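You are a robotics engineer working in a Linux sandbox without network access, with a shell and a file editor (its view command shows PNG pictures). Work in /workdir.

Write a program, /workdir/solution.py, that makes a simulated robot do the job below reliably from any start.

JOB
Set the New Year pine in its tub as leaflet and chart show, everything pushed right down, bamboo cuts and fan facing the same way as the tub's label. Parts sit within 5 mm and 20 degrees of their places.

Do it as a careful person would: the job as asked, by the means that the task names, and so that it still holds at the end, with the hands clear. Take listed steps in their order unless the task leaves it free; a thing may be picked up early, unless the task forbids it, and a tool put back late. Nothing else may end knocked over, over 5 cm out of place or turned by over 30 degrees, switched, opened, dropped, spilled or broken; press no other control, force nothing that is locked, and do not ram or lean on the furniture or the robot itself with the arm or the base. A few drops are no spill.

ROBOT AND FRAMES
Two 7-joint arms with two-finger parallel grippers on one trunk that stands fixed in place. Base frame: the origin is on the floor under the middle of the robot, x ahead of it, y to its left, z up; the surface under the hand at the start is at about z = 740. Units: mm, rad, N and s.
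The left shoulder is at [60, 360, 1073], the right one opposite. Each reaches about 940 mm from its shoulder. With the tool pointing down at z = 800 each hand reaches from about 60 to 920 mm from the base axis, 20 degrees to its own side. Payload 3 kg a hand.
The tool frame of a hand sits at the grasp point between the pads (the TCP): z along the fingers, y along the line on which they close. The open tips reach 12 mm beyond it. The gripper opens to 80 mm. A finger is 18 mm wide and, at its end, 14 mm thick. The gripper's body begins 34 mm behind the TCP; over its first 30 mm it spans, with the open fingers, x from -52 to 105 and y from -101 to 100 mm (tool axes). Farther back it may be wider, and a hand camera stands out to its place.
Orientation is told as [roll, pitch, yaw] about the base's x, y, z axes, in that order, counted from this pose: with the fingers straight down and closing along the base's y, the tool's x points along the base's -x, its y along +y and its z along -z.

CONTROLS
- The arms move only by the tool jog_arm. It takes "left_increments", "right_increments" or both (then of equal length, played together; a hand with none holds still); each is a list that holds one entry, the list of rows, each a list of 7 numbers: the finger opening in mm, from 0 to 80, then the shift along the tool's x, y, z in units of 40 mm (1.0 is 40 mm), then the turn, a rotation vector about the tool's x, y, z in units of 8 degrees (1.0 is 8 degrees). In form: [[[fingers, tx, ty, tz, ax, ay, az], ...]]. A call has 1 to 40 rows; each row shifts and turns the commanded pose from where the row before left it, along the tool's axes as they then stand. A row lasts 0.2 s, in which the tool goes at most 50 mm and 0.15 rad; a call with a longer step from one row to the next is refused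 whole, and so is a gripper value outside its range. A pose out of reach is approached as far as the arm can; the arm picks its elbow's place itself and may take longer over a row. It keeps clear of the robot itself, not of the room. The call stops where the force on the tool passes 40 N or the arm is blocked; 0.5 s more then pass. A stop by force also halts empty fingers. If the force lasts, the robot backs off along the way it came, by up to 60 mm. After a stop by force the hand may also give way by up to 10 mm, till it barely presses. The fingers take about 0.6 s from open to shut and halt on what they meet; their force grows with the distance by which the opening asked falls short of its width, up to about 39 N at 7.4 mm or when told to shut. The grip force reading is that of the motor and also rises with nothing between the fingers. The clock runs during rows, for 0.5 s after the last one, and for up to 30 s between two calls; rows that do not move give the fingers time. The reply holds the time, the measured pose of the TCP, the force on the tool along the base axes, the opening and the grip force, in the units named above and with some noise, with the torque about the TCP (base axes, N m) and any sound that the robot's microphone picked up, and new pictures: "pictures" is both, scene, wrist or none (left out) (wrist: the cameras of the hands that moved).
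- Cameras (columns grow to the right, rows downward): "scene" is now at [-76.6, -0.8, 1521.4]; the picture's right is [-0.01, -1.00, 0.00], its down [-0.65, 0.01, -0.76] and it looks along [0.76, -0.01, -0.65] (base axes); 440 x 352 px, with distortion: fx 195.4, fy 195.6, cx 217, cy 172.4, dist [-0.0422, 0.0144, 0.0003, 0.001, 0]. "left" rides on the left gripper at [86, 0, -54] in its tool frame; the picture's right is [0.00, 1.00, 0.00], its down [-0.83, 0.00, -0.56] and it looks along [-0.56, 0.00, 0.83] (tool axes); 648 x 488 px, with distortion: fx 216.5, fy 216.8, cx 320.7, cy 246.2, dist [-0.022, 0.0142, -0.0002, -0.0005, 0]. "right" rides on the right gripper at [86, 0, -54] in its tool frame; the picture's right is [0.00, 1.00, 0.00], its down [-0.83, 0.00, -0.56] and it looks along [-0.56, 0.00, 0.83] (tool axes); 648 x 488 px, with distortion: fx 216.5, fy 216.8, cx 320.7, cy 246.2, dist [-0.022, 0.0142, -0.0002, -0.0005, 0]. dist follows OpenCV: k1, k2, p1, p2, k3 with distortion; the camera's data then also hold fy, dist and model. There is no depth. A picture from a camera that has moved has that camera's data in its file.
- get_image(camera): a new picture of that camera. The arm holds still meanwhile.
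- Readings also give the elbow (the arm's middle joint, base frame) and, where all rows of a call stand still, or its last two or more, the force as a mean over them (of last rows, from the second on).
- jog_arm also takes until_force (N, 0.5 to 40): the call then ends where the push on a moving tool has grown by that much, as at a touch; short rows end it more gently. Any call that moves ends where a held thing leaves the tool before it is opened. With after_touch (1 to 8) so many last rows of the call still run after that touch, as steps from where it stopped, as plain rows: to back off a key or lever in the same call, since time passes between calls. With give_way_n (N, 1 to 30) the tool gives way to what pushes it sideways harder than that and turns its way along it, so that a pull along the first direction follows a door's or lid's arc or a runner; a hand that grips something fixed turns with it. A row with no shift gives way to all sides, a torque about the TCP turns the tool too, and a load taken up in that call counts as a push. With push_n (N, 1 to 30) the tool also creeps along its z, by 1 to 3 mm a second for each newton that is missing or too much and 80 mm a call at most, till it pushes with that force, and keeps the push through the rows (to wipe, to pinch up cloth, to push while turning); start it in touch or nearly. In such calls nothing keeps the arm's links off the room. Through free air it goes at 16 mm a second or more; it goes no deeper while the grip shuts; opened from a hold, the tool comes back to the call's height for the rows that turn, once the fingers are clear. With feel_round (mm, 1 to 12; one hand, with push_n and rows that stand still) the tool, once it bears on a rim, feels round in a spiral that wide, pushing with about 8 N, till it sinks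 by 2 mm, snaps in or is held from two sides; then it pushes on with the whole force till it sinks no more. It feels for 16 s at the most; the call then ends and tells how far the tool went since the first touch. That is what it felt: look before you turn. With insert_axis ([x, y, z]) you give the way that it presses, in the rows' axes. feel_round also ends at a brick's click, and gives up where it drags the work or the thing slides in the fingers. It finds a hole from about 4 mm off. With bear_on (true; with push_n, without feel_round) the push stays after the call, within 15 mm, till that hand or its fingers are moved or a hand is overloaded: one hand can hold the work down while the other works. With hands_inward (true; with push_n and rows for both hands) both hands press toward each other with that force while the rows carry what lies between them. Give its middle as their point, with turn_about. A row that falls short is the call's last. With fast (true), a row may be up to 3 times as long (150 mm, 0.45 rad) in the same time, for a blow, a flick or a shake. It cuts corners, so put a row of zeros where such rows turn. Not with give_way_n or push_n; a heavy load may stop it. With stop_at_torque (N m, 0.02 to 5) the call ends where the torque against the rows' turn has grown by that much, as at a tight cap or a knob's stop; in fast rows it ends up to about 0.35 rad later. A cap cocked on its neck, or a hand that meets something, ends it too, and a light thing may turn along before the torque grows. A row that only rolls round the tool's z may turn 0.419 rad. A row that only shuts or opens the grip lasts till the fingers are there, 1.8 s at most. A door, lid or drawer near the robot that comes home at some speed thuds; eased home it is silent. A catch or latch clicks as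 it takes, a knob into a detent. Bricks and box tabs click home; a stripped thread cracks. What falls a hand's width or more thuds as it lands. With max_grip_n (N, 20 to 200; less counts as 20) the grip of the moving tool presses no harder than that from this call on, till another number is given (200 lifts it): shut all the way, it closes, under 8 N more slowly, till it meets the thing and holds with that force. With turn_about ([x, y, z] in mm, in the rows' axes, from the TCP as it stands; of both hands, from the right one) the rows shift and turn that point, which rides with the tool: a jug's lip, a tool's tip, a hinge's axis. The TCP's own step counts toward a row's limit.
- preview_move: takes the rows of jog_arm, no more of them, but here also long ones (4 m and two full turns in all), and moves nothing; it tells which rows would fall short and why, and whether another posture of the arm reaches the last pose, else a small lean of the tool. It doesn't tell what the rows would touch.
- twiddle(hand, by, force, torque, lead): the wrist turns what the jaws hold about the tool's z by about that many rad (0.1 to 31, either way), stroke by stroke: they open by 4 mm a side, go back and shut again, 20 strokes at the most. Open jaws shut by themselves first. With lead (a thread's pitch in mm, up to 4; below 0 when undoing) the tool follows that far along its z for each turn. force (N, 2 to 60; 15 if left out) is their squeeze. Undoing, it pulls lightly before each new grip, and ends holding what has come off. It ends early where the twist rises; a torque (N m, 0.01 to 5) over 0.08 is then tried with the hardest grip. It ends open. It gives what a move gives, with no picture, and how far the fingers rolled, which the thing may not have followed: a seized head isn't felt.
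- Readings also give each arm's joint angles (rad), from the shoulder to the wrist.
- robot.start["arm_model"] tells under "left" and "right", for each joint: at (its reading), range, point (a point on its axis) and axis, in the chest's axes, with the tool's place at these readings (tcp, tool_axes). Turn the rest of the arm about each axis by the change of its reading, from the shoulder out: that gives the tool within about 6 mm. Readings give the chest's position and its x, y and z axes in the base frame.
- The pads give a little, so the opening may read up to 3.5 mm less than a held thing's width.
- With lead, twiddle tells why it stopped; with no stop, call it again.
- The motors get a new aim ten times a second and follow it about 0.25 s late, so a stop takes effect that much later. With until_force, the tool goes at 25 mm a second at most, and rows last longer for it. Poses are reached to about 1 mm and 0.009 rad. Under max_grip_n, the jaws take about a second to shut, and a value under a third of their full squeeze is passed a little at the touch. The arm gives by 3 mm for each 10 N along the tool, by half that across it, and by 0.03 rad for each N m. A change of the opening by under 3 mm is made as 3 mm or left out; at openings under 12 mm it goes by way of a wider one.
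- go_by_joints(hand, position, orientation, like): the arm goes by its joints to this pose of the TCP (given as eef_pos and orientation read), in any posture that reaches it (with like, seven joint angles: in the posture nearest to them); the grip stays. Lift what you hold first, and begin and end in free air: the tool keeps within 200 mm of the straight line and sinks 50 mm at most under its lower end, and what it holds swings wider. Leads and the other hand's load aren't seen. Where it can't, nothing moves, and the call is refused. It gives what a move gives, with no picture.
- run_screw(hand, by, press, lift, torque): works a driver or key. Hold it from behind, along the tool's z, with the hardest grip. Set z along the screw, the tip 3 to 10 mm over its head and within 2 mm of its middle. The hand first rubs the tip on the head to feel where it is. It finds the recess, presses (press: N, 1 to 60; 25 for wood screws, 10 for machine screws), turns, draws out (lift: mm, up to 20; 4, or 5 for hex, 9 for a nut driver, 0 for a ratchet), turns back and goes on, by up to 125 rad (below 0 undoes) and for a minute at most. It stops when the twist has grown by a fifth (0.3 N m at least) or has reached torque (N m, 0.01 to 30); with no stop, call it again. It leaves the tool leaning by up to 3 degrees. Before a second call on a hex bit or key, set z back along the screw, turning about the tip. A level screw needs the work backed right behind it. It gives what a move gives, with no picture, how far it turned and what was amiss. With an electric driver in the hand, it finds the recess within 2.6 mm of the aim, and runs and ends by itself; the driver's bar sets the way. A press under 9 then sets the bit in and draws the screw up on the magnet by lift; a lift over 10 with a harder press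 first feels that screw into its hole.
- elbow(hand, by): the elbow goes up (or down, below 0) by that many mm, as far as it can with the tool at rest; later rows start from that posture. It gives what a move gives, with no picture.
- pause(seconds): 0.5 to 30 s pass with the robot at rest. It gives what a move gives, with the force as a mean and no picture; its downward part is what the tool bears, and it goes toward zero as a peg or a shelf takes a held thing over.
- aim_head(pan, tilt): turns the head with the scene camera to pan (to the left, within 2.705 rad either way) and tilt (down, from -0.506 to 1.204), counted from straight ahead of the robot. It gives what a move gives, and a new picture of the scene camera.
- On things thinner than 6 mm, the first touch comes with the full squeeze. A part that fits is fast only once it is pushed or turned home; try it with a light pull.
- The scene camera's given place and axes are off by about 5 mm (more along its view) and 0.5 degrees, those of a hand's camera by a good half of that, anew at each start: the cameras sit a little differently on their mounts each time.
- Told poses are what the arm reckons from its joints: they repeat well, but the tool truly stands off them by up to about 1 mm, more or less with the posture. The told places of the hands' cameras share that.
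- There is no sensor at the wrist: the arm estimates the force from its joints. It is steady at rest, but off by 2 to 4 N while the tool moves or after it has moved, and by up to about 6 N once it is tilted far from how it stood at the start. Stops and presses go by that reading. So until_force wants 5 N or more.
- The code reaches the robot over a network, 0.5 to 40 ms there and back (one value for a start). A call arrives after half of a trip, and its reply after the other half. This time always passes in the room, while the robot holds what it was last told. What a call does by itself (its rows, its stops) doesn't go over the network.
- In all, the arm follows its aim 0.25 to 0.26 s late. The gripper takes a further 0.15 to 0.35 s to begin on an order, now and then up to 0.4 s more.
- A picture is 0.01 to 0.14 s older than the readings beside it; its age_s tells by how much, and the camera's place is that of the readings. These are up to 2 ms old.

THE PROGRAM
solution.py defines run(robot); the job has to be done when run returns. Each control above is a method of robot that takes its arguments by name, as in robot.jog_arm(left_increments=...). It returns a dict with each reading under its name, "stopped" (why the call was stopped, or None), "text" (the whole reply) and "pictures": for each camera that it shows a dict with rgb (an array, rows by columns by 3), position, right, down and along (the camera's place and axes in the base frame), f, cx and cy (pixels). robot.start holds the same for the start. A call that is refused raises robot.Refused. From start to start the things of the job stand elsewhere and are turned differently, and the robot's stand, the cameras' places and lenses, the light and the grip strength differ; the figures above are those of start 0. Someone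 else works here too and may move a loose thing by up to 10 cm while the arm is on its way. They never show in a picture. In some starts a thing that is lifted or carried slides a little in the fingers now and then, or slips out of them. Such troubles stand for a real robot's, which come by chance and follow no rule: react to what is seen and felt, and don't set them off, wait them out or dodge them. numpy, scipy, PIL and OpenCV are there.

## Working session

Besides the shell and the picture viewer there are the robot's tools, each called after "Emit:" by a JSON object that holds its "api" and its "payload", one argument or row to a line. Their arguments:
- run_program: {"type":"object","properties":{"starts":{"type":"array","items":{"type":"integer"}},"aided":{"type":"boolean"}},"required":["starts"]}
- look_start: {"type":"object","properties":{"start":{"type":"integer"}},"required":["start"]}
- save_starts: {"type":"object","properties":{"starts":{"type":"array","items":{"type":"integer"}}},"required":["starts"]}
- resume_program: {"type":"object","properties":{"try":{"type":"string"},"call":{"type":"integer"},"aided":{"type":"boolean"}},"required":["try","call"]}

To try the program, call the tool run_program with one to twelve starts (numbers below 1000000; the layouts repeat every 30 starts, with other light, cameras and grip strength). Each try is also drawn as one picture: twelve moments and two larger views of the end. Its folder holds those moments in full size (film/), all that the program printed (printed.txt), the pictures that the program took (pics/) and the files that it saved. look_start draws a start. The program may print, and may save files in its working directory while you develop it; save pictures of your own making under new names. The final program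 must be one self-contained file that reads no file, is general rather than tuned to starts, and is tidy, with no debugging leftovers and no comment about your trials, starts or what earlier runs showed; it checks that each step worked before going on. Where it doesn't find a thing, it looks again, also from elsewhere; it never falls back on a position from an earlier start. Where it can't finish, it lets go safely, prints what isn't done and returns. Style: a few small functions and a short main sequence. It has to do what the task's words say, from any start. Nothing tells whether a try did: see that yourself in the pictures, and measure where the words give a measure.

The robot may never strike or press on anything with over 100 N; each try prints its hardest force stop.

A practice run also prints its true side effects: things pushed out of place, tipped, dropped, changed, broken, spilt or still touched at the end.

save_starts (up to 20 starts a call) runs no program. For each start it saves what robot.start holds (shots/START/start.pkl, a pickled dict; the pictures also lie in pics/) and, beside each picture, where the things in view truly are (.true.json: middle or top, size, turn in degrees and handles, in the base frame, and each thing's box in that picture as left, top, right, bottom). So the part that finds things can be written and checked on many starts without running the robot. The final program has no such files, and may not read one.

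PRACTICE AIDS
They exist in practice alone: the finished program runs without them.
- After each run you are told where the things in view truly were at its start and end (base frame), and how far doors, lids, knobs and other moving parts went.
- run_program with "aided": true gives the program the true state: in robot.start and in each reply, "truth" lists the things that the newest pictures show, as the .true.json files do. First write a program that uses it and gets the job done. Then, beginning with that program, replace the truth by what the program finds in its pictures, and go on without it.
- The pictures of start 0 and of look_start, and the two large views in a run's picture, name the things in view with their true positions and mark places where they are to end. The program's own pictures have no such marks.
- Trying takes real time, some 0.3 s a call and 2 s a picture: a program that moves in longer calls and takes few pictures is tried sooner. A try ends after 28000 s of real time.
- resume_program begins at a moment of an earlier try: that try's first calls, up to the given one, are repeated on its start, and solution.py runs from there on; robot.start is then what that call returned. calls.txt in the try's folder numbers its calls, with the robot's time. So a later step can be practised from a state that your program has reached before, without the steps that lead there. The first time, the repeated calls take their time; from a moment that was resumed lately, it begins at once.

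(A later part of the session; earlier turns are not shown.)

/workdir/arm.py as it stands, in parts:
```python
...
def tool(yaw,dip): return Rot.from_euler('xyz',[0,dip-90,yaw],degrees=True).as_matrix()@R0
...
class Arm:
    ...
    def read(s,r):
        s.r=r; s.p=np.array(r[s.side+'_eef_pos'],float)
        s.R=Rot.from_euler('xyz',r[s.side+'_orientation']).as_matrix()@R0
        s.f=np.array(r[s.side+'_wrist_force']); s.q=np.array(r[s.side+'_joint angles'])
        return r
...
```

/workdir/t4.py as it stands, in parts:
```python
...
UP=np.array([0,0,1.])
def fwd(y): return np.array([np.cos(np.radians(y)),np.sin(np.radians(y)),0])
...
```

```bash
cd /workdir; cat kin.py; cat geo.py; cat t4.py; cat camlib.py; cat show.py; ls runs
```

```text
import numpy as np
from scipy.spatial.transform import Rotation as Rot
LO=np.array([-2.86234,-1.72788,-2.86234,0.10472,-2.86234,-0.57596,-3.64774]);HI=np.array([2.86234,1.72788,2.86234,3.03687,2.86234,3.12414,2.07694])
R0=np.diag([-1.,1,-1])
def ori(roll=0,pitch=0,yaw=0): return Rot.from_euler('xyz',[roll,pitch,yaw],degrees=True).as_matrix()@R0
def rot(a,t):
    K=np.array([[0,-a[2],a[1]],[a[2],0,-a[0]],[-a[1],a[0],0]]); return np.eye(3)+np.sin(t)*K+(1-np.cos(t))*K@K
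# zero posture: arm straight up, tool up
PTS=np.array([[0,0,0],[0,0,0],[0,0,316],[82.5,0,316],[0,0,700],[0,0,700],[-88,0,700]],float)
def axes(side):
    s=-1 if side=='left' else 1
    return np.array([[0,0,s],[0,1,0],[0,0,s],[0,1,0],[0,0,s],[0,1,0],[0,0,s]],float)
def fk(side,q):
    A=axes(side); R=np.eye(3); t=np.array([60,360 if side=='left' else -360,1073.]); P=[];X=[];Rs=[]
    for a,p,th in zip(A,PTS,q):
        P.append(R@p+t);X.append(R@a); Rn=R@rot(a,th); t=t+R@p-Rn@p; R=Rn; Rs.append(R)
    return R@[-88,0,907]+t,R,np.array(P),np.array(X),Rs
def ik(side,p,R,q0,it=60,bias=None):
    q=np.array(q0,float)
    for i in range(it):
        t,Rt,P,X,_=fk(side,q)
        e=np.r_[(p-t)/300,Rot.from_matrix(R@Rt.T).as_rotvec()]
        if np.linalg.norm(e)<1e-4 and (bias is None or i>it-10): return q
        J=np.vstack([np.cross(X,t-P).T/300,X.T])
        Ji=J.T@np.linalg.inv(J@J.T+1e-4*np.eye(6))
        d=Ji@e
        if bias is not None and i<it-12: d+=(np.eye(7)-Ji@J)@(bias-q)*0.3
        d*=min(1,0.3/np.abs(d).max()); q=np.clip(q+d,LO,HI)
    return None
if __name__=='__main__':
    for side,q,p in [('left',[0.094,-0.168,0.063,2.3,0.012,1.011,0.148],[539.6,283.5,1057.0]),('right',[0.175,-0.026,0.117,2.075,0.003,1.093,0.29],[577.7,-203.8,1079.9]),('left',[-1.033,0.14,1.065,2.351,-2.107,0.133,2.04],[598.1,281.1,973.5]),('right',[0.656,-0.408,-0.276,2.257,0.709,1.058,-1.478],[479.8,-102.1,1223.])]:
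        t,R,P,X,_=fk(side,q); print((t-p).round(1),np.degrees(Rot.from_matrix(R@R0.T).as_euler('xyz')).round(1),P[3].round())
def tool(yaw,dip,flip=False):
    R=ori(0,dip-90,yaw)
    return R@np.diag([-1.,-1,1]) if flip else R
def Ry(t):
    c,s,o,z=np.cos(t),np.sin(t),np.ones_like(t),np.zeros_like(t); return np.stack([np.stack([c,z,s],-1),np.stack([z,o,z],-1),np.stack([-s,z,c],-1)],-2)
def Rz(t):
    c,s,o,z=np.cos(t),np.sin(t),np.ones_like(t),np.zeros_like(t); return np.stack([np.stack([c,-s,z],-1),np.stack([s,c,z],-1),np.stack([z,z,o],-1)],-2)
def wrap(a): return (a+np.pi)%(2*np.pi)-np.pi
def allik(side,p,R,n=116,margin=0.05):
    s=-1 if side=='left' else 1
    S=np.array([60,-360*s,1073.]); q7=np.linspace(LO[6],HI[6],n)
    R6=R@Rz(-s*q7); W=np.array(p)-207*R[:,2]+88*R6[:,:,0]; v=W-S; d=np.linalg.norm(v,axis=1)
    a,b=np.hypot(82.5,316),np.hypot(82.5,384); out=[]
    with np.errstate(invalid='ignore'):
        q4=np.arctan2(82.5,316)+np.arctan2(82.5,384)+np.arccos((d*d-a*a-b*b)/(2*a*b))
        v4=Ry(-q4)@np.array([82.5,0,316])+[-82.5,0,384]
        v6=np.einsum('nij,ni->nj',R6,v)
        for sg in (1,-1):
            q6=wrap(np.arctan2(-v6[:,0],v6[:,2])+sg*np.arccos(v4[:,2]/np.hypot(v6[:,0],v6[:,2])))
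            R5=R6@Ry(-q6); v5=np.einsum('nij,ni->nj',R5,v)
            t5=wrap(np.arctan2(v4[:,1],v4[:,0])-np.arctan2(v5[:,1],v5[:,0]))
            R3=R5@Rz(-t5)@Ry(-q4)
            q2=np.arccos(R3[:,2,2]); t1=np.arctan2(R3[:,1,2],R3[:,0,2]); t3=np.arctan2(R3[:,2,1],-R3[:,2,0])
            out.append(np.stack([s*t1,q2,s*t3,q4,s*t5,q6,q7],1))
            out.append(np.stack([s*wrap(t1+np.pi),-q2,s*wrap(t3+np.pi),q4,s*t5,q6,q7],1))
    Q=np.vstack(out); return Q[((Q>LO+margin)&(Q<HI-margin)).all(1)]
from kin import *
def boxpts(lo,hi,s=4):
    ax=[np.linspace(a,b,max(2,int((b-a)/s)+1)) for a,b in zip(lo,hi)]
    G=np.stack(np.meshgrid(*ax,indexing='ij'),-1).reshape(-1,3)
    return G[((G==np.array(lo))|(G==np.array(hi))).any(1)]
def fingers(gap):
    P=[]
    for z in np.arange(12,-35,-2.):
        out=14 if z>-4 else min(26,14+(-4-z)*12/18); inn=0 if z>-5 else min(11,(-5-z)*0.3)
        w=9 if z>-5 else 10.5
        for x in (-w,-w/2,0,w/2,w):
            for y in np.linspace(inn,out,5):
                P+= [[x,gap/2+y,z],[x,-gap/2-y,z]]
    return np.array(P)
def body():
    B=boxpts([-1,-101,-115],[1,101,-34],1.0); B=B[np.random.RandomState(0).rand(len(B))<0]
    P=[]
    for b in (34,40,50,60,75,92,110,122):
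        w=np.interp(b,[34,40,92,122],[17,20,31,22])
        for y in np.linspace(-102,102,35):
            ww=w if abs(y)<40 else np.interp(abs(y),[40,102],[w,min(w,20)])
            for x in (np.linspace(-ww,ww,7) if b==34 or abs(y)>101 else (-ww,ww)): P.append([x,y,-b])
    P=[np.array(P),boxpts([-52,-13,-80],[-29,13,-44],6)]
    c=boxpts([-12,-14,-12],[12,14,12],8)@Ry(np.array(-0.59)).T+[92,0,-64]; P.append(c)
    P.append(np.linspace([25,0,-93],[82,0,-72],8))
    t=np.linspace(0,2*np.pi,24,endpoint=False)
    for b,r in ((107,45),(130,45),(160,45),(190,47),(220,48),(255,45)): P.append(np.c_[r*np.cos(t),r*np.sin(t),-b+0*t])
    for b in (115,150):
        for r in (60,88):
            for s in (-25,25): P.append([[-r*.707+s*.707,-r*.707-s*.707,-b]])
    return np.vstack(P)
BODY=body()
def cyl(P,x,y,r,z0,z1):
    a=np.hypot(P[...,0]-x,P[...,1]-y)-r; b=np.maximum(z0-P[...,2],P[...,2]-z1)
    return np.where((a>0)&(b>0),np.hypot(a,b),np.maximum(a,b))
def box(P,lo,hi):
    d=np.maximum(np.array(lo)-P,P-np.array(hi)); return np.linalg.norm(np.maximum(d,0),axis=-1)+np.minimum(d.max(-1),0)
LEN=dict(tall=300,medium=250,short=205,pineL=205,pineR=205,plum=183,berry=163,fan=134,rosette=97)
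WID=dict(tall=30,medium=30,short=30,pineL=40,pineR=40,plum=35,berry=34,fan=12,rosette=48)
HOLE=dict(tall=(0,44.5),medium=(-19,10),short=(19,10),pineL=(-60,18),pineR=(60,18),plum=(-53,-30.5),berry=(53,-30.5),fan=(0,-18.5),rosette=(0,-59))
HOME=dict(tall=(770,360),medium=(770,200),short=(770,280),pineL=(770,-200),pineR=(770,-360),plum=(770,-280),berry=(630,-220),fan=(630,220),rosette=(630,-320))
def part(P,n,x,y,z):
    "frame with +x = back"
    L=LEN[n]
    if n in('tall','medium','short'):
        return np.maximum(cyl(P,x,y,15,z,z+L),(P[...,2]-(z+L-26)-(P[...,0]-x)*52/30)*0.5)
    if n=='fan': return np.minimum(box(P,[x-2.5,y-6,z],[x+2.5,y+6,z+90]),np.maximum(box(P,[x-2.5,y-32,z+88],[x+2.5,y+32,z+134]),(np.abs(P[...,1]-y)-6-(P[...,2]-z-88))*.7))
    if n=='rosette': return np.minimum(cyl(P,x,y,6,z,z+80),cyl(P,x,y,24,z+72,z+97))
    return np.minimum(cyl(P,x,y,6,z,z+100),cyl(P,x,y,{'berry':18.5}.get(n,WID[n]/2),z+100,z+L))
def intub(P,names):
    d=cyl(P,0,0,88,740,842)
    for n in names: d=np.minimum(d,part(P,n,HOLE[n][1],-HOLE[n][0],790))
    return d
def handclear(n,names,h,yaw,dip,up=0,back=0,gap=None):
    R=tool(yaw,dip); f=np.array([np.cos(np.radians(yaw)),np.sin(np.radians(yaw)),0])
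    p=np.array([HOLE[n][1],-HOLE[n][0],790+LEN[n]-h+up])-back*f
    F=fingers((gap or WID[n])+6)@R.T+p; B=BODY@R.T+p
    own=part(B,n,HOLE[n][1],-HOLE[n][0],790+up).min()
    return min(intub(np.vstack([F,B]),names).min(),own)
def place(tub,u,v):
    a=np.radians(tub[2]); return np.array([tub[0]+v*np.cos(a)+u*np.sin(a),tub[1]+v*np.sin(a)-u*np.cos(a)])
def nsol(side,p,R):
    Q=allik(side,p,R,n=58,margin=0.08)
    Q=Q[(Q[:,3]>0.75)&(np.abs(Q[:,1])<1.45)&(np.abs(Q[:,0])<1.7)]
    return len(Q)
TUBS=[(x,y,a) for x in (690,775) for y in (-55,45) for a in (-36,-12,12,36)]
from geo import *
import geo,sys
HOLE.update(tall=(0,46),medium=(-19,12),short=(19,12),pineL=(-60,20),pineR=(60,20),plum=(-52,-28),berry=(52,-28),fan=(0,-16),rosette=(0,-56))
HOME.update(pineR=(770,-200),pineL=(770,-360))
UP=np.array([0,0,1.])
def fwd(y): return np.array([np.cos(np.radians(y)),np.sin(np.radians(y)),0])
BLOCKS=[([748,165,740],[792,395,782]),([600,195,740],[660,245,782]),([748,-385,740],[792,-175,782]),([605,-350,740],[655,-190,782]),([517,-620,700],[1250,620,740])]
def world(P,tub,athome,placed):
    a=np.radians(tub[2]); Q=(P-[tub[0],tub[1],0])@Rz(np.array(a))
    D={'tub':cyl(Q,0,0,88,740,840).min()}
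    for n,hn in placed.items(): D[n+'*']=part(Q,n,HOLE[hn][1],-HOLE[hn][0],790).min()
    for n in athome: D[n]=part(P,n,*HOME[n],748).min()
    D['block']=min(box(P,*b).min() for b in BLOCKS)
    return D
def sweep(way,gap,held,tub,athome,placed):
    worst=(99,''); H=np.vstack([fingers(gap)[::2],BODY])
    for k,((p0,R0_),(p1,R1)) in enumerate(zip(way,way[1:])):
        rv=Rot.from_matrix(R0_.T@R1).as_rotvec(); n=int(max(np.linalg.norm(p1-p0)/12,np.linalg.norm(rv)/.08,1))
        for t in np.linspace(0,1,n+1):
            R=R0_@Rot.from_rotvec(rv*t).as_matrix(); p=p0+(p1-p0)*t
            P=(H if held is None else np.vstack([H,held]))@R.T+p
            D=world(P,tub,athome,placed); m=min(D,key=D.get)
            if D[m]<worst[0]: worst=(round(D[m],1),m,k,round(t,1))
    return worst
def heldpts(n,h,back,dip):
    t=np.linspace(0,6.28,10); P=[]
    for z in np.linspace(0,LEN[n],14):
        r=15 if WID[n]==30 else 6 if z<95 and not(n=='rosette' and z>70) else 3 if n=='fan' else WID[n]/2
        P+=list(np.c_[back+r*np.cos(t),r*np.sin(t),0*t+z-LEN[n]+h])
    return np.array(P)@tool(0,dip)
# name side h dip back pickyaw placeyaw hole
STEPS=[('tall','left',50,55,3,-15,-15,'tall'),('short','left',54,45,4,-8,-8,'short'),('medium','left',48,50,3,-30,-30,'medium'),
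('pineR','right',22,50,3,15,58,'pineR'),('pineL','right',22,50,3,10,20,'rosette'),('pineL','left',22,50,3,-20,-65,'pineL'),
('fan','left',60,45,6,0,0,'fan'),('rosette','right',10,50,2,10,8,'rosette'),('berry','right',22,50,2,10,20,'berry'),('plum','right',22,50,2,0,5,'plum')]
TUBS=[(x,y,a) for x in (692,773) for y in (-52,42) for a in (-35,0,35)]
if __name__=='__main__':
  athome=list(HOME); placed={}
  for n,side,h,dip,back,y0,y1,hn in STEPS:
    sg=1 if side=='left' else -1
    staged=n in placed
    if staged: del placed[n]
    else: athome.remove(n)
    res={}
    for tub in TUBS:
        park=(np.array([480,330*sg,1150.]),tool(0,60))
        ya=y0+(tub[2] if staged else 0)
        foot=np.array([*place(tub,*HOLE['rosette']),790]) if staged else np.array([*HOME[n],748.])
        R=tool(ya,dip); G=foot+(LEN[n]-h)*UP-back*fwd(ya); look=G-45*fwd(ya)+45*UP
        r={'pick':sweep([park,(np.r_[look[:2]-40*fwd(ya)[:2],max(look[2]+40,1060)],R),(look,R),(G,R)],WID[n]+24,None,tub,athome,placed)}
        r['self']=(round(part(np.vstack([BODY@R.T+G-foot]),n,0,0,0).min(),1),)
        hp=heldpts(n,h,back,dip); up=(LEN[n]-h)*UP
        top=G+((895 if side=='left' else 930)-foot[2])*UP
        yb=y1+tub[2]; R2=tool(yb,dip); T=np.array([*place(tub,*HOLE[hn]),840])+up-back*fwd(yb)
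        insp=(np.array([540,90*sg,890])+up,tool(-10*sg,dip))
        r['lift']=sweep([(G,R),(top,R)],WID[n],None,tub,athome,placed)
        r['carry']=sweep([(top,R),(top-75*fwd(0)+0*UP,R),insp,(T-70*fwd(yb)+40*UP,R2),(T+25*UP,R2)],WID[n],hp,tub,athome,placed)
        r['down']=sweep([(T+25*UP,R2),(T-50*UP,R2)],WID[n],None,tub,athome,placed)
        off=T-50*UP-60*R2[:,2]
        r['off']=sweep([(T-50*UP,R2),(off,R2),(np.r_[off[:2]-70*fwd(yb)[:2],max(off[2]+30,1060)],R2),park],WID[n]+16,None,tub,athome,placed)
        r['ik']=(min(nsol(side,p,R2) for p in (T+25*UP,T-50*UP,T-70*fwd(yb)+40*UP)),)
        r['ikpick']=(min(nsol(side,p,R) for p in (G,top)),)
        for k,v in r.items():
            if k not in res or v[0]<res[k][0][0]: res[k]=(v,tub)
    print(n,side,'|',' | '.join(f'{k} {" ".join(map(str,v[0]))}'+(f' {v[1]}' if v[0][0]<4 else '') for k,v in res.items()))
    placed[n]=hn
import numpy as np, cv2, json, pickle
from PIL import Image
def load(path):
    c=json.load(open(path.replace('.png','.json')))
    for k in ('position','right','down','along','dist'): c[k]=np.array(c[k],float)
    c['rgb']=np.array(Image.open(path).convert('RGB'))
    return c
def K(c): return np.array([[c['f'],0,c['cx']],[0,c['fy'],c['cy']],[0,0,1.]])
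def Rc(c): return np.array([c['right'],c['down'],c['along']])
def proj(c,P):
    P=np.asarray(P,float); q=(P-c['position'])@Rc(c).T
    x=q[...,0]/q[...,2]; y=q[...,1]/q[...,2]; k1,k2,p1,p2,k3=c['dist']
    r2=x*x+y*y; d=1+k1*r2+k2*r2**2+k3*r2**3
    xd=x*d+2*p1*x*y+p2*(r2+2*x*x); yd=y*d+p1*(r2+2*y*y)+2*p2*x*y
    return np.stack([c['f']*xd+c['cx'],c['fy']*yd+c['cy']],-1)
def ray(c,uv):
    n=cv2.undistortPoints(np.array(uv,float).reshape(-1,1,2),K(c),c['dist']).reshape(-1,2)
    d=np.c_[n,np.ones(len(n))]@Rc(c)
    return d/np.linalg.norm(d,axis=1,keepdims=True)
def tri(obs):
    A=np.zeros((3,3));b=np.zeros(3)
    for c,uv in obs:
        d=ray(c,uv)[0]; M=np.eye(3)-np.outer(d,d); A+=M;b+=M@c['position']
    return np.linalg.solve(A,b)
def onz(c,uv,z):
    d=ray(c,uv); return c['position']+d*((z-c['position'][2])/d[:,2])[:,None]
def rect(c,o,ex,ey,w,h,s):
    u,v=np.meshgrid(np.arange(int(w*s))/s,np.arange(int(h*s))/s)
    P=np.array(o)+u[...,None]*np.array(ex)+v[...,None]*np.array(ey)
    m=proj(c,P).astype(np.float32)
    return cv2.remap(c['rgb'],m[...,0],m[...,1],cv2.INTER_CUBIC)
import sys
from PIL import Image
# show.py out scale cols files...
out=sys.argv[1]; sc=float(sys.argv[2]); cols=int(sys.argv[3]); fs=sys.argv[4:]
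from PIL import ImageDraw
ims=[]
for f in fs:
    im=Image.open(f).convert('RGB')
    if 'left' in f or 'right' in f: im=im.rotate(180)
    im=im.resize((int(im.width*sc),int(im.height*sc)),Image.BICUBIC); ImageDraw.Draw(im).text((4,4),f[-30:],fill=(255,255,0)); ims.append(im)
w=max(i.width for i in ims);h=max(i.height for i in ims)
M=Image.new('RGB',(w*cols,h*((len(ims)+cols-1)//cols)))
for k,i in enumerate(ims): M.paste(i,((k%cols)*w,(k//cols)*h))
M.save(out)
002_start1
004_start0
005_start0
006_start2
007_start12
008_start12
```

View /workdir/start0/pics/000_scene.png

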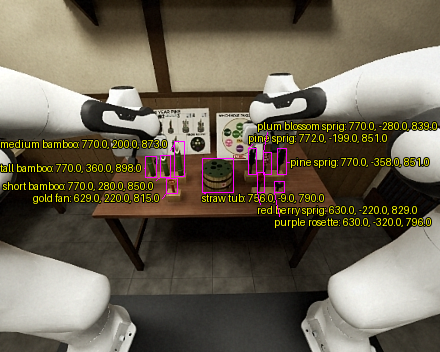

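```bash
cd /workdir; for d in runs/*; do echo $d $(ls $d/pics | wc -l); done; ls runs/008_start12/pics | grep png | tr '\n' ' '; cat runs/008_start12/calls.txt | head -30; ls shots/0 shots/0/pics; cat shots/0/pics/000_left.true.json | head -60
```

```text
runs/002_start1 6
runs/004_start0 36
runs/005_start0 22
runs/006_start2 40
runs/007_start12 24
runs/008_start12 120
000_left.png 000_right.png 000_scene.png 006_left.png 008_left.png 010_left.png 011_left.png 013_left.png 015_left.png 020_left.png 023_left.png 024_left.png 026_left.png 027_left.png 030_left.png 035_left.png 038_left.png 039_left.png 040_left.png 042_left.png 044_left.png 050_right.png 052_right.png 054_right.png 055_right.png 056_right.png 059_right.png 065_right.png 067_right.png 070_left.png 070_scene.png 076_left.png 078_left.png 079_left.png 080_left.png 083_left.png 088_left.png 091_left.png 092_left.png 093_left.png 094_left.png 097_left.png 102_right.png 104_right.png 105_right.png 107_right.png 108_right.png 110_right.png 115_right.png 117_right.png 118_right.png 120_right.png 121_right.png 123_right.png 128_right.png 130_right.png 131_right.png 133_right.png 134_right.png 136_right.png 1 1.8 s jog_arm
2 3.5 s jog_arm
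3 6.1 s jog_arm
4 7.5 s jog_arm
5 9.1 s jog_arm
6 10.2 s jog_arm
7 11.8 s jog_arm
8 15.2 s jog_arm
9 16.9 s jog_arm
10 18.3 s jog_arm
11 19.7 s jog_arm
12 21.6 s jog_arm
13 24.4 s jog_arm
14 27.6 s jog_arm
15 28.9 s jog_arm
16 30.6 s jog_arm
17 31.7 s jog_arm
18 33.2 s jog_arm
19 35.6 s jog_arm
20 37.3 s jog_arm
21 40.8 s jog_arm
22 41.9 s jog_arm
23 43.9 s jog_arm
24 48.1 s jog_arm
25 51.0 s jog_arm
26 53.1 s jog_arm
27 54.4 s jog_arm
28 55.6 s jog_arm
29 57.2 s jog_arm
30 58.7 s jog_arm
shots/0:
pics
start.pkl

shots/0/pics:
000_left.json
000_left.png
000_left.true.json
000_right.json
000_right.png
000_right.true.json
000_scene.json
000_scene.png
000_scene.true.json
{"time_s": 0.0, "things": [{"name": "straw tub", "centre": [756.0, -9.0, 790.0], "size": [176.0, 176.0, 100.0], "yaw": -69.0, "tilt": 0, "foot_top_z": [740.0, 840.0], "box": [104, 231, 228, 329]}, {"name": "tall bamboo", "centre": [770.0, 360.0, 898.0], "size": [30.0, 30.0, 300.0], "yaw": -90.0, "tilt": 0, "foot_top_z": [748.0, 1048.0], "box": [350, 278, 399, 435]}, {"name": "medium bamboo", "centre": [770.0, 200.0, 873.0], "size": [30.0, 30.0, 250.0], "yaw": -90.0, "tilt": 0, "foot_top_z": [748.0, 998.0], "box": [246, 278, 288, 409]}, {"name": "short bamboo", "centre": [770.0, 280.0, 850.0], "size": [30.0, 30.0, 205.0], "yaw": -90.0, "tilt": 0, "foot_top_z": [748.0, 953.0], "box": [308, 278, 327, 372]}, {"name": "pine sprig", "centre": [772.0, -199.0, 851.0], "size": [40.0, 40.0, 205.0], "yaw": -90.0, "tilt": 2, "foot_top_z": [747.0, 954.0], "box": [-21, 281, 91, 378]}, {"name": "pine sprig", "centre": [770.0, -358.0, 851.0], "size": [40.0, 40.0, 205.0], "yaw": -90.0, "tilt": 1, "foot_top_z": [748.0, 953.0], "box": [-16, 282, 7, 299]}, {"name": "gold fan", "centre": [629.0, 220.0, 815.0], "size": [62.0, 5.0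, 134.0], "yaw": -90.0, "tilt": 1, "foot_top_z": [748.0, 882.0], "box": [251, 221, 296, 258]}, {"name": "plum blossom sprig", "centre": [770.0, -280.0, 839.0], "size": [35.0, 35.0, 183.0], "yaw": -90.0, "tilt": 0, "foot_top_z": [748.0, 931.0], "box": [-18, 281, 51, 336]}, {"name": "red berry sprig", "centre": [630.0, -220.0, 829.0], "size": [37.0, 37.0, 163.0], "yaw": -90.0, "tilt": 0, "foot_top_z": [748.0, 911.0], "box": [-16, 219, 26, 241]}, {"name": "purple rosette", "centre": [630.0, -320.0, 796.0], "size": [48.0, 48.0, 97.0], "yaw": -90.0, "tilt": 0, "foot_top_z": [748.0, 845.0]}]}
```

```bash
cd /workdir; python show.py v.png 1 3 shots/0/pics/000_left.png shots/0/pics/000_right.png shots/5/pics/000_left.png shots/5/pics/000_right.png shots/12/pics/000_left.png shots/12/pics/000_right.png
```

```text
(no output)
```

View /workdir/v.png

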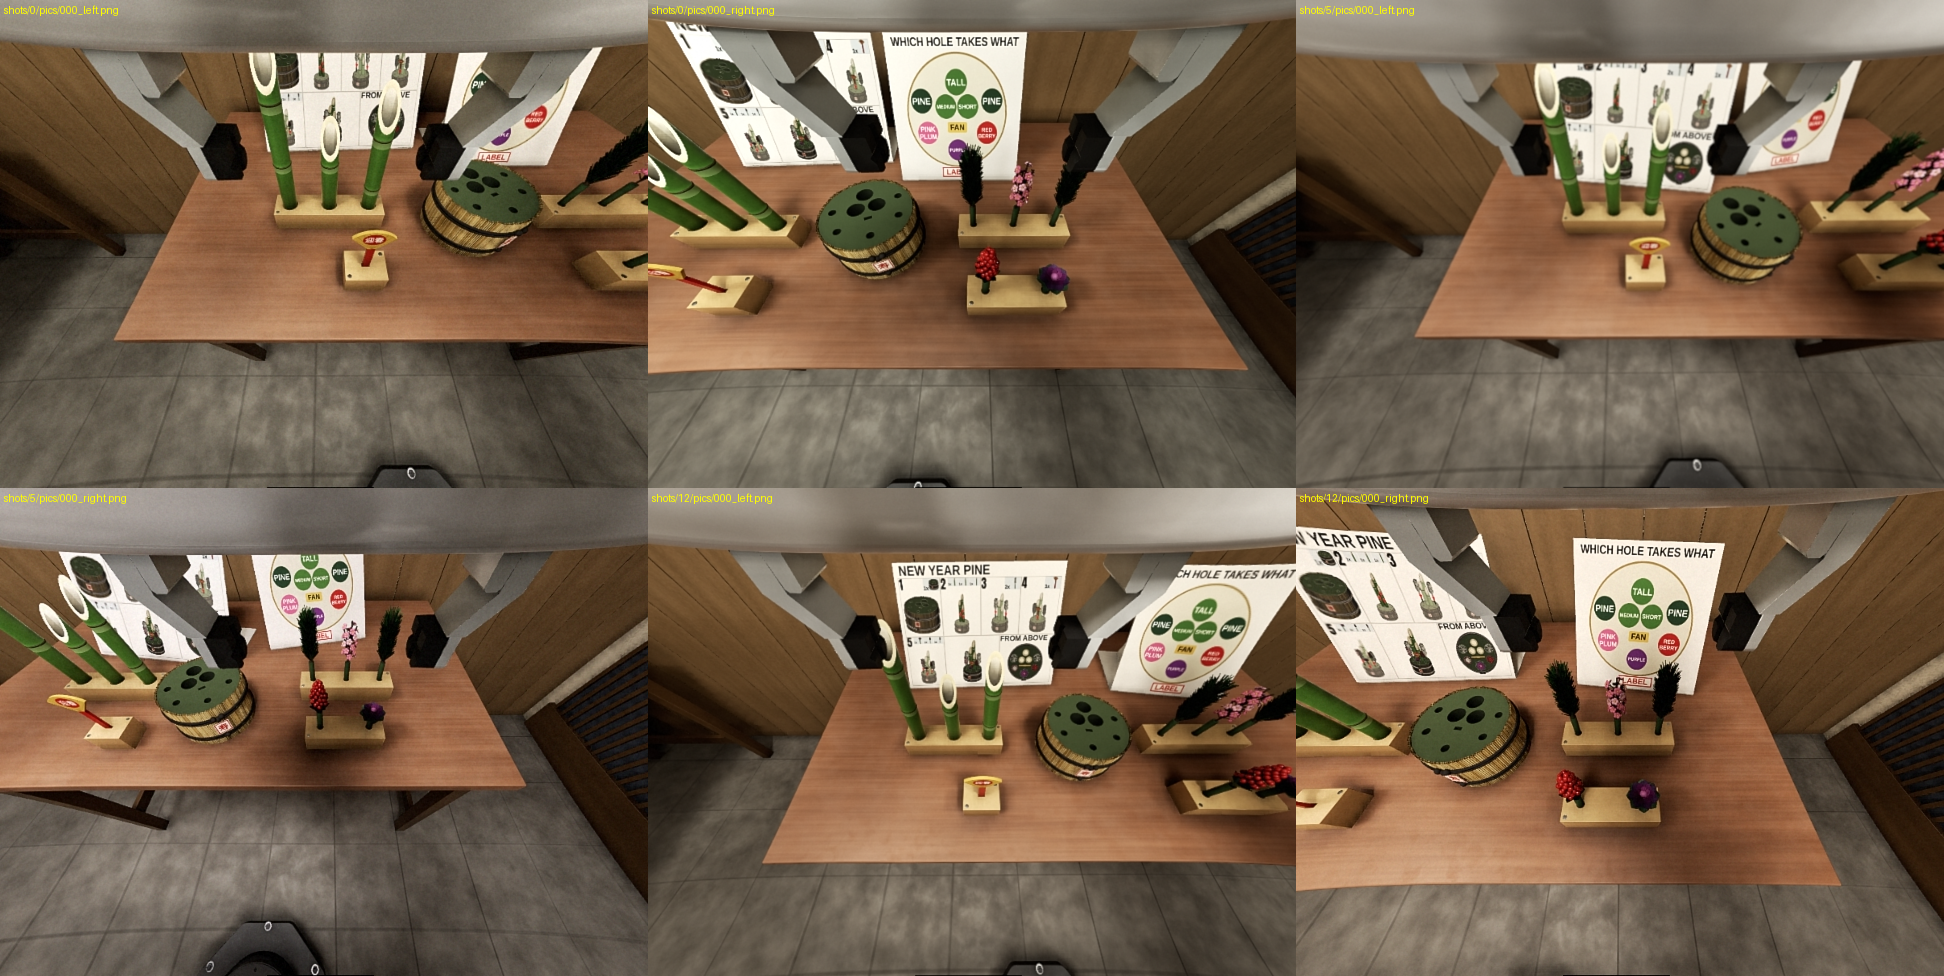

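```bash
cd /workdir; P=runs/008_start12/pics; python show.py v.png 1 3 $P/008_left.png $P/010_left.png $P/024_left.png $P/039_left.png $P/052_right.png $P/055_right.png $P/091_left.png $P/104_right.png $P/133_right.png; tail -60 runs/008_start12/printed.txt | cut -c1-220
```

```text
off l 152.5 [645.    9.1 943.5] e [-1.   0.5  1. ] r [ 0.3  0.2 -0.1] F [ 1.4  1.6 -0.4] g 18.5 0.1 q [ 2.5 -1.3 -1.7  2.1 -2.3  1.2  1.6] 
  END fan [(array([ 3.4,  1.1, 17. ]), 1.0, 0, [790.0, 924.0])] ([760.0, -3.0, 790.0], -96.0, 0, [740.0, 840.0]) [([760.0, -3.0, 790.0], -96.0, 0, [740.0, 840.0])]
park l 156.3 [ 480.   330.  1152.4] e [0.  0.  2.4] r [ 0.1  0.1 -0.1] F [ 1.4  0.3 -1.1] g 18.5 0.0 q [ 1.5 -1.5 -0.9  2.6 -1.4  1.5  1. ] 
===== rosette
pre r 158.6 [ 559.7 -334.1  851.3] e [-1.4 -1.9  1.3] r [-0.4  0.   0.1] F [0.5 0.4 0.8] g 72.0 0.1 q [-1.5 -1.2  1.8  2.6  2.5  0.9 -1.6] 
at r 159.9 [ 629.1 -322.1  835.9] e [-0.9 -2.1  0.9] r [-0.5  0.3  0. ] F [ 0.5 -0.1  0.1] g 72.0 0.1 q [-1.7 -1.3  1.9  2.3  2.5  0.9 -1.5] 
grip r 46.3 22.9 [ 0.3 -0.3  0.2] 
out r 162.7 [ 628.8 -321.3  880.9] e [-1.2 -1.3  0.9] r [-0.5  0.3 -0. ] F [ 0.8  0.4 -0.6] g 46.3 22.9 q [-1.6 -1.2  1.8  2.4  2.3  0.9 -1.4] 
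up r 164.6 [ 549.6 -320.4 1053.1] e [-0.4 -0.4  1.1] r [-0.4  0.2  0. ] F [ 1.4  0.6 -2.3] g 46.3 23.1 q [-1.2 -1.2  1.3  2.6  1.8  0.9 -1.2] 
  TRUE up rosette off [ 0.4  1.4 -0.6] yaw -90.0 tilt 1 foot 964.0
prehover r 167.6 [610.7  11.3 945.1] e [-1.1 -1.3 -1.9] r [-0.6  0.1 -0. ] F [ 0.6  2.  -2.6] g 46.3 23.1 q [-1.2 -1.4  1.7  2.   1.4  0.6  0.1] 
  TRUE pre rosette off [ 1.3  0.7 -0.6] yaw -106.0 tilt 1 foot 857.0
hover r 169.3 [700.4   1.9 933.2] e [-0.9 -1.3 -1.8] r [-0.7  0.1 -0.1] F [-0.7  0.9 -1.9] g 46.3 22.7 q [-1.5 -1.5  1.8  1.8  1.4  0.6  0.1] 
  TRUE hover rosette off [ 1.6  0.1 -0.7] yaw -106.0 tilt 1 foot 845.0
down r 172.5 [701.1   1.8 879.1] e [-0.2 -1.4 27.1] r [-0.2 -0.1 -0.1] F [ 1.2  1.3 -3.7] g 46.3 23.0 q [-1.5 -1.5  1.9  1.7  1.4  0.5  0.1] stopped in row 13 (right hand): the force on the tool changed by as much as was
   !! ["right joints allow a turn about the tool's z of: [1.92, -5.411]", 'stops so far: 2, the hardest at 57 N', "stopped in row 13 (right hand): the force on the tool changed by as much as was asked; the commanded pose
  TRUE down rosette off [ 2.9  0.2 -0.6] yaw -107.0 tilt 3 foot 790.0
  DEPTH rosette 47.9
grip r 55.3 0.1 [ 1.4  0.  -2.5] 
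off r 175.6 [609.2  11.1 940.7] e [-1.4  0.1  1. ] r [-0.1  0.3  0.1] F [ 0.5  1.1 -1.9] g 55.3 0.2 q [-1.2 -1.3  1.8  2.   1.4  0.5  0.1] 
  END rosette [(array([ 3.7,  0.8, -2. ]), -12.0, 0, [790.0, 887.0])] ([760.0, -3.0, 790.0], -96.0, 0, [740.0, 840.0]) [([760.0, -3.0, 790.0], -96.0, 0, [740.0, 840.0])]
park r 179.4 [ 479.9 -329.9 1151.8] e [-0.1  0.1  1.8] r [-0.3  0.2  0.2] F [ 1.6  0.2 -1.6] g 55.3 0.0 q [-0.9 -1.   0.8  2.6  0.9  1.  -0.6] 
===== berry
pre r 181.9 [ 560.2 -232.7  905.6] e [-0.9 -0.5  1.6] r [-0.3  0.4 -0. ] F [ 1.6  0.8 -1.2] g 58.3 0.0 q [-1.3 -0.9  1.8  2.5  2.3  0.5 -1.5] 
at r 183.2 [ 629.  -220.4  890.2] e [-1.  -0.4  1.2] r [-0.3  0.6 -0. ] F [ 0.6  0.9 -0.3] g 58.3 0.2 q [-1.6 -0.9  1.9  2.3  2.3  0.5 -1.5] 
grip r 33.5 22.6 [ 0.5 -0.1 -0.4] 
out r 186.0 [ 628.7 -219.8  935.3] e [-1.3  0.2  1.3] r [-0.3  0.3  0.2] F [ 2.  -0.5 -1. ] g 33.5 23.1 q [-1.5 -0.8  1.8  2.3  2.1  0.4 -1.4] 
up r 187.9 [ 550.5 -220.2 1107.8] e [ 0.5 -0.2  1.8] r [-0.2  0.3  0.2] F [ 1.2 -1.1 -0.9] g 33.5 23.1 q [-0.8 -0.8  1.1  2.5  1.4  0.5 -0.9] 
  TRUE up berry off [ 4.5  1.2 -1.3] yaw -105.0 tilt 4 foot 964.0
prehover r 190.1 [ 636.1  -74.9 1002.2] e [-0.7 -0.6  1.2] r [-0.4  0.1  0.1] F [ 0.9 -0.2 -0.6] g 33.5 23.2 q [-1.4 -0.8  1.8  2.1  1.7  0.3 -0.9] 
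  TRUE pre berry off [ 4.9  0.9 -1.7] yaw -101.0 tilt 4 foot 858.0
hover r 191.8 [723.3 -52.5 989.6] e [-0.8  0.   0.6] r [-0.4  0.2  0.1] F [-0.4  0.9 -2.7] g 33.5 23.4 q [-1.6 -1.   2.   1.8  1.6  0.4 -0.8] 
  TRUE hover berry off [ 4.7  0.5 -1.1] yaw -101.0 tilt 4 foot 846.0
down r 195.2 [722.7 -52.4 932.2] e [-1.4  0.1 26.2] r [-0.4  0.2  0.2] F [ 0.6  0.5 -0.7] g 33.5 22.9 q [-1.7 -1.1  2.   1.8  1.8  0.4 -0.9] stopped in row 14 (right hand): the force on the tool changed by as much as was
   !! ["right joints allow a turn about the tool's z of: [2.967, -2.967]", 'stops so far: 2, the hardest at 57 N', "stopped in row 14 (right hand): the force on the tool changed by as much as was asked; the commanded pos
  TRUE down berry off [ 6.3  1.4 -0.7] yaw -100.0 tilt 2 foot 789.0
  DEPTH berry 48.8
grip r 40.6 0.0 [ 0.7  0.5 -1.7] 
off r 198.2 [635.7 -74.6 991.8] e [ 0.3 -0.4 -0.4] r [0.1 0.1 0.1] F [ 0.6  0.7 -2.1] g 40.6 0.1 q [-1.4 -0.8  1.9  2.1  1.7  0.3 -0.9] 
  END berry [(array([ 4.9,  2.5, 32. ]), -4.0, 3, [789.0, 954.0])] ([760.0, -3.0, 790.0], -96.0, 0, [740.0, 840.0]) [([760.0, -3.0, 790.0], -96.0, 0, [740.0, 840.0])]
park r 201.3 [ 479.1 -330.1 1149.3] e [-0.9 -0.1 -0.7] r [ 0.2 -0.   0.1] F [ 0.9 -0.2  0.1] g 40.6 0.0 q [-0.8 -1.   0.8  2.6  0.9  1.  -0.6] 
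===== plum
pre r 203.8 [ 700.3 -292.9  923.6] e [-0.8 -0.7 -0.4] r [-0.1  0.  -0.2] F [ 0.8 -0.2 -1.3] g 59.5 0.0 q [-2.  -0.7  2.2  2.1  2.1  0.4 -1.6] 
at r 205.2 [ 769.4 -280.1  908.7] e [-0.6 -0.1 -0.3] r [-0.1  0.3 -0.1] F [ 1.6 -0.2 -2.2] g 59.5 0.1 q [-2.2 -0.9  2.2  1.8  1.9  0.4 -1.4] 
grip r 33.8 22.8 [ 1.7 -0.3 -2.3] 
out r 208.1 [ 769.1 -280.3  953.3] e [-0.9 -0.3 -0.7] r [-0.1  0.2 -0.1] F [ 0.2  1.8 -1.6] g 33.8 22.7 q [-2.1 -0.8  2.2  1.9  1.8  0.4 -1.3] 
up r 210.8 [ 689.4 -280.4 1125.5] e [-0.6 -0.4 -0.5] r [-0.1 -0.1 -0.1] F [-1.1  0.3 -1.4] g 33.8 23.0 q [-1.4 -0.4  1.5  2.2  1.2  0.3 -0.9] 
  TRUE up plum off [0.6 0.4 0. ] yaw -90.0 tilt 0 foot 964.0
prehover r 213.8 [ 645.    54.7 1020.6] e [-0.2  0.2 -0.4] r [ 0.2 -0.1  0.4] F [0.1 1.5 0. ] g 33.8 23.2 q [-1.3 -1.1  1.8  1.9  1.1  0.5  0.2] 
  TRUE pre plum off [ 1.   0.3 -0.1] yaw -101.0 tilt 0 foot 860.0
hover r 216.2 [ 733.9   52.3 1008.7] e [-1.3 -0.6 -0.3] r [0.1 0.  0.3] F [ 2.6  1.5 -1. ] g 33.8 23.0 q [-1.6 -1.2  1.9  1.6  1.1  0.5  0.2] 
  TRUE hover plum off [ 1.1 -0.3  0.8] yaw -101.0 tilt 0 foot 848.0
down r 219.6 [734.7  52.8 950.6] e [-0.5 -0.1 24.6] r [0.1 0.  0.3] F [1.8 1.3 0.3] g 33.8 23.1 q [-1.6 -1.3  1.9  1.6  1.1  0.4  0.2] stopped in row 14 (right hand): the force on the tool changed by as much as was asked
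   !! ["right joints allow a turn about the tool's z of: [1.92, -5.061]", 'stops so far: 2, the hardest at 57 N', "stopped in row 14 (right hand): the force on the tool changed by as much as was asked; the commanded pose
  TRUE down plum off [1.3 0.2 0.9] yaw -101.0 tilt 1 foot 790.0
  DEPTH plum 50.4
grip r 41.8 0.0 [ 1.1  1.5 -0.7] 
off r 222.7 [ 644.2   54.1 1010.5] e [-0.4 -0.3  0. ] r [ 0.1  0.  -0.2] F [ 1.5  2.3 -2. ] g 41.8 0.1 q [-1.3 -1.1  1.8  1.9  1.1  0.5  0.2] 
  END plum [(array([ 4.8, -0.9, 42. ]), -6.0, 2, [790.0, 973.0])] ([760.0, -3.0, 790.0], -96.0, 0, [740.0, 840.0]) [([760.0, -3.0, 790.0], -96.0, 0, [740.0, 840.0])]
park r 226.2 [ 477.4 -329.1 1149.8] e [-2.6  0.9 -0.2] r [-0.  -0.1 -0.2] F [0.7 1.2 0.2] g 41.8 0.1 q [-0.7 -1.   0.7  2.6  0.8  0.9 -0.5] 
```

View /workdir/v.png

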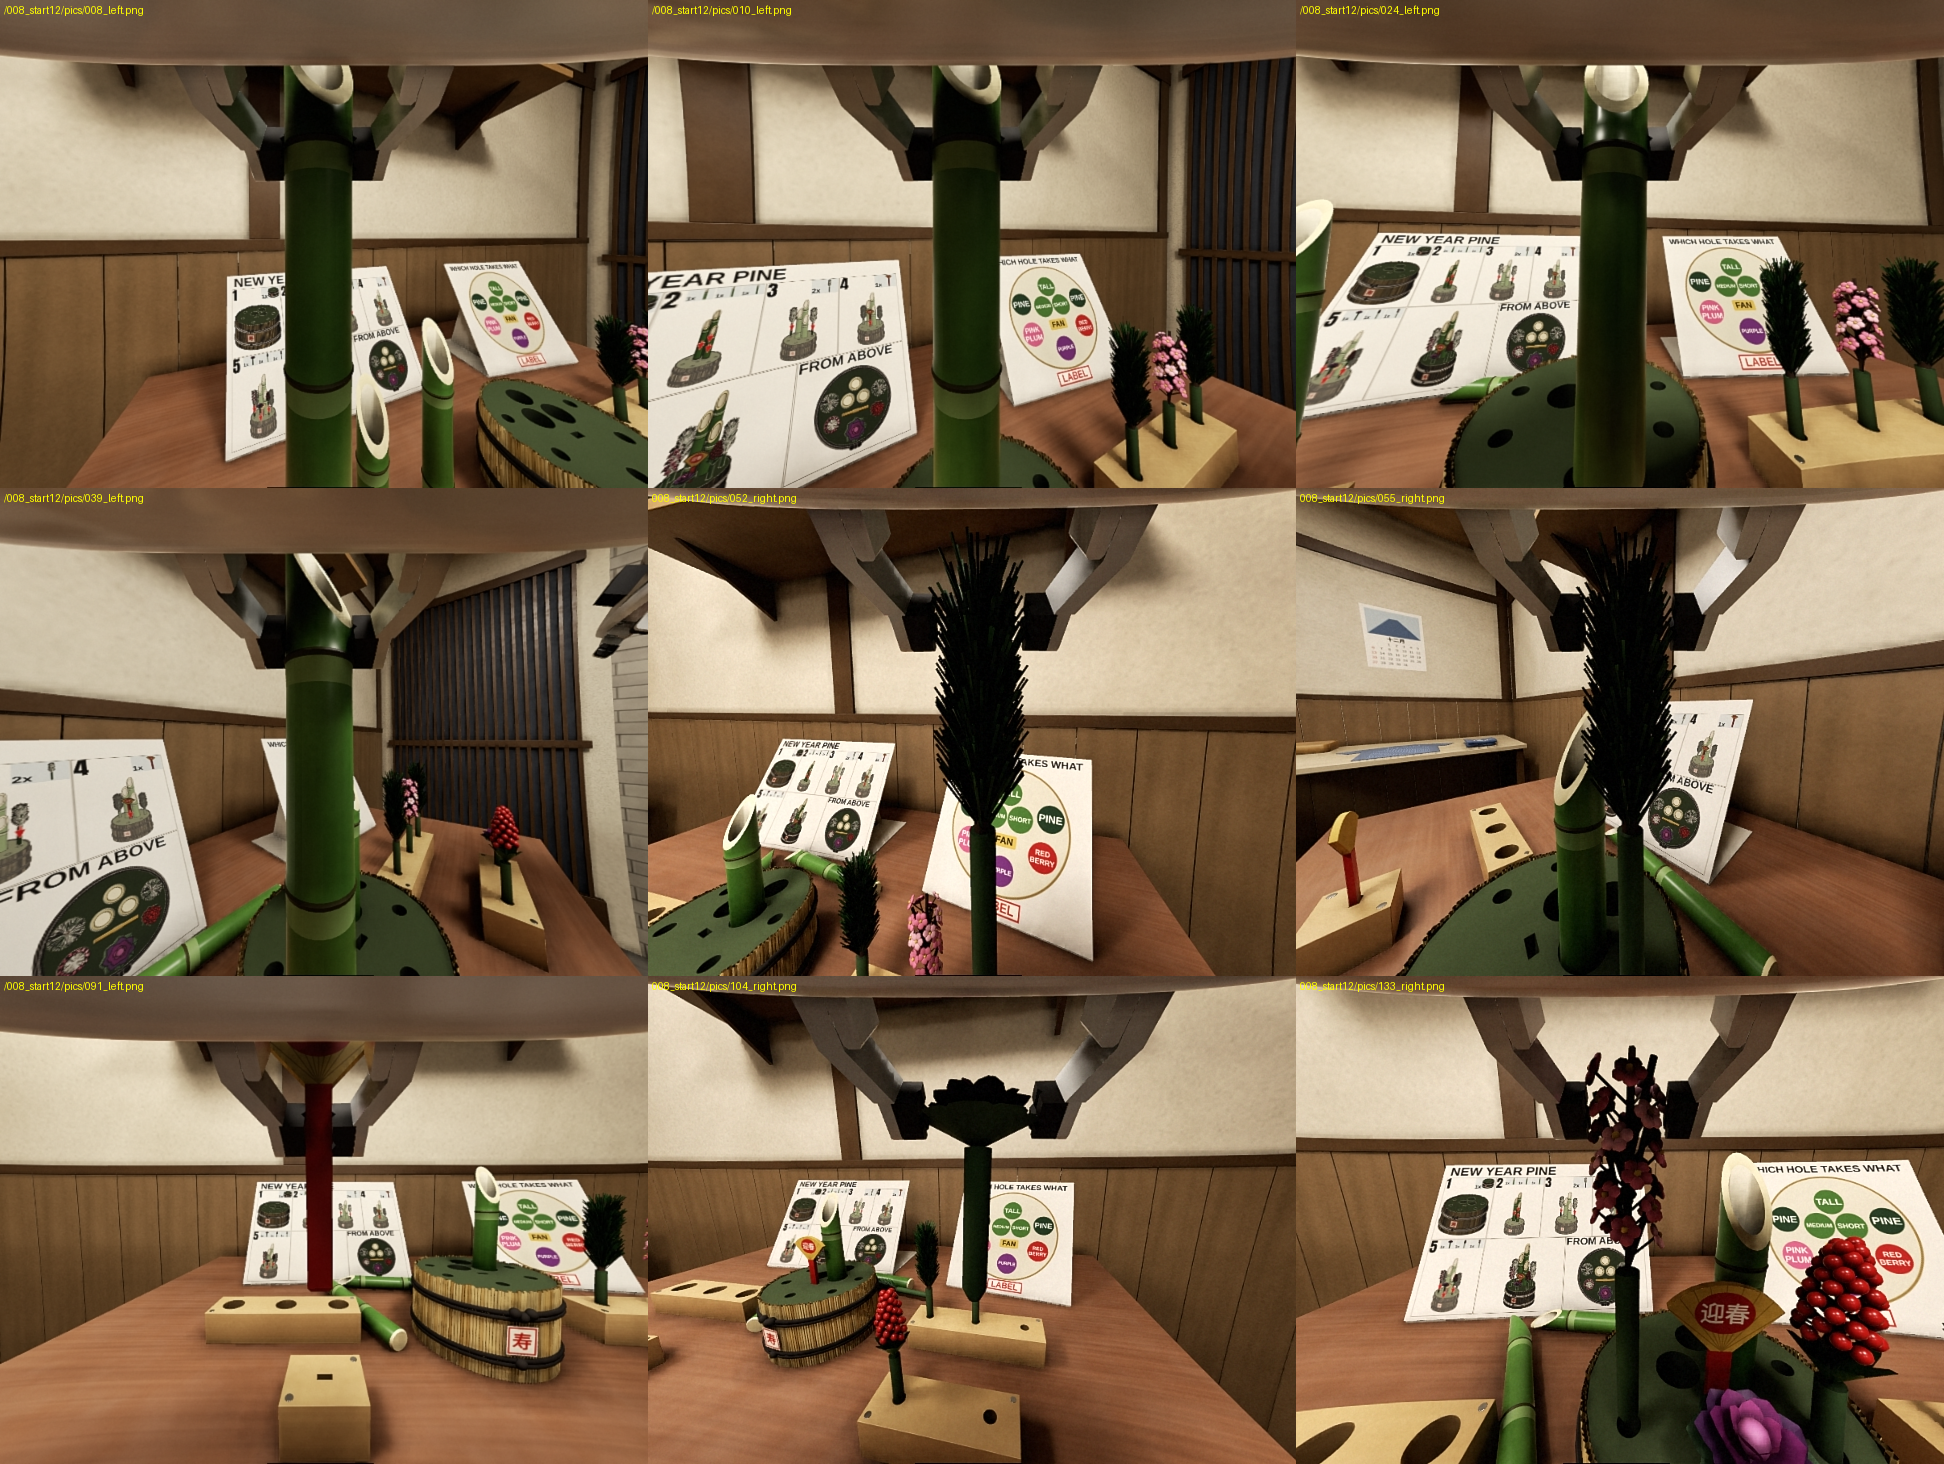

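```bash
cd /workdir
python - <<'EOF'
import re
s=open('t4.py').read()
s=s.replace("""insp=(np.array([540,90*sg,890])+up,tool(-10*sg,dip))""","""insp=(np.array([530,150*sg,880])+up,tool(0,dip))""")
s=s.replace("""top=G+((895 if side=='left' else 930)-foot[2])*UP""","""top=G+((900 if side=='left' else 965)-foot[2])*UP""")
s=s.replace("""(top-75*fwd(0)+0*UP,R),insp""","""(np.r_[540,top[1:]],R),insp""")
s=s.replace("('pineR','right',22,50,3,15,58,'pineR')","('pineR','right',22,45,3,-8,52,'pineR')")
s=s.replace("-20,-65,'pineL')","-20,-58,'pineL')").replace("22,50,2,0,5,'plum'","22,50,2,0,12,'plum'").replace("10,50,2,10,8,'rosette'","10,50,2,10,0,'rosette'")
open('t4.py','w').write(s)
EOF
time python t4.py
```

```text
tall left | pick 68.7 medium 2 1.0 | self 9.9 | lift 68.7 medium 0 0.0 | carry 25.0 tub 3 1.0 | down 72.7 medium 0 1.0 | off 72.7 medium 0 0.0 | ik 7 | ikpick 14
short left | pick 12.2 medium 2 1.0 | self 14.9 | lift 12.2 medium 0 0.1 | carry 5.2 tall* 3 1.0 | down 5.2 tall* 0 0.0 | off 5.2 tall* 0 0.0 | ik 6 | ikpick 23
medium left | pick 38.5 tall* 2 1.0 | self 8.6 | lift 38.5 tall* 0 0.7 | carry 9.0 tall* 3 1.0 | down 15.9 tall* 0 0.0 | off 17.8 tall* 0 0.0 | ik 11 | ikpick 17
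pineR right | pick -2.2 tall* 2 0.6 (692, -52, -35) | self 6.8 | lift -2.2 tall* 0 0.0 (692, -52, -35) | carry 7.2 short* 3 1.0 | down 3.7 short* 0 1.0 (692, -52, -35) | off 6.8 short* 0 0.0 | ik 5 | ikpick 17
pineL right | pick 15.4 plum 2 1.0 | self 6.3 | lift 27.3 plum 0 0.0 | carry 25.0 tub 3 1.0 | down 45.3 pineR* 0 1.0 | off 45.3 pineR* 0 0.0 | ik 13 | ikpick 16
pineL left | pick 30.8 medium* 2 1.0 | self 6.3 | lift 31.3 medium* 0 0.0 | carry 6.8 medium* 3 1.0 | down 11.9 medium* 0 1.0 | off 11.9 medium* 0 0.0 | ik 0 (773, -52, -35) | ikpick 13
fan left | pick 25.2 block 2 1.0 | self 4.1 | lift 25.2 block 0 0.0 | carry 4.2 medium* 3 1.0 | down 4.2 medium* 0 1.0 | off 4.2 medium* 0 0.0 | ik 8 | ikpick 25
rosette right | pick 9.8 berry 2 1.0 | self 12.2 | lift 9.8 berry 0 0.0 | carry 20.6 fan* 3 1.0 | down 12.5 berry 0 1.0 | off 12.4 berry 0 0.5 | ik 9 | ikpick 27
berry right | pick 51.8 rosette* 2 1.0 | self 6.7 | lift 51.8 rosette* 0 0.0 | carry 12.1 pineR* 3 1.0 | down 5.0 fan* 0 1.0 | off 7.2 fan* 0 0.0 | ik 15 | ikpick 23
plum right | pick 45.4 pineR* 2 1.0 | self 7.5 | lift 45.4 pineR* 0 0.0 | carry -0.3 rosette* 2 0.8 (692, 42, -35) | down 13.1 berry* 0 1.0 | off 13.1 berry* 0 0.0 | ik 6 | ikpick 18
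real	0m33.172s
user	0m32.917s
sys	0m0.088s
```

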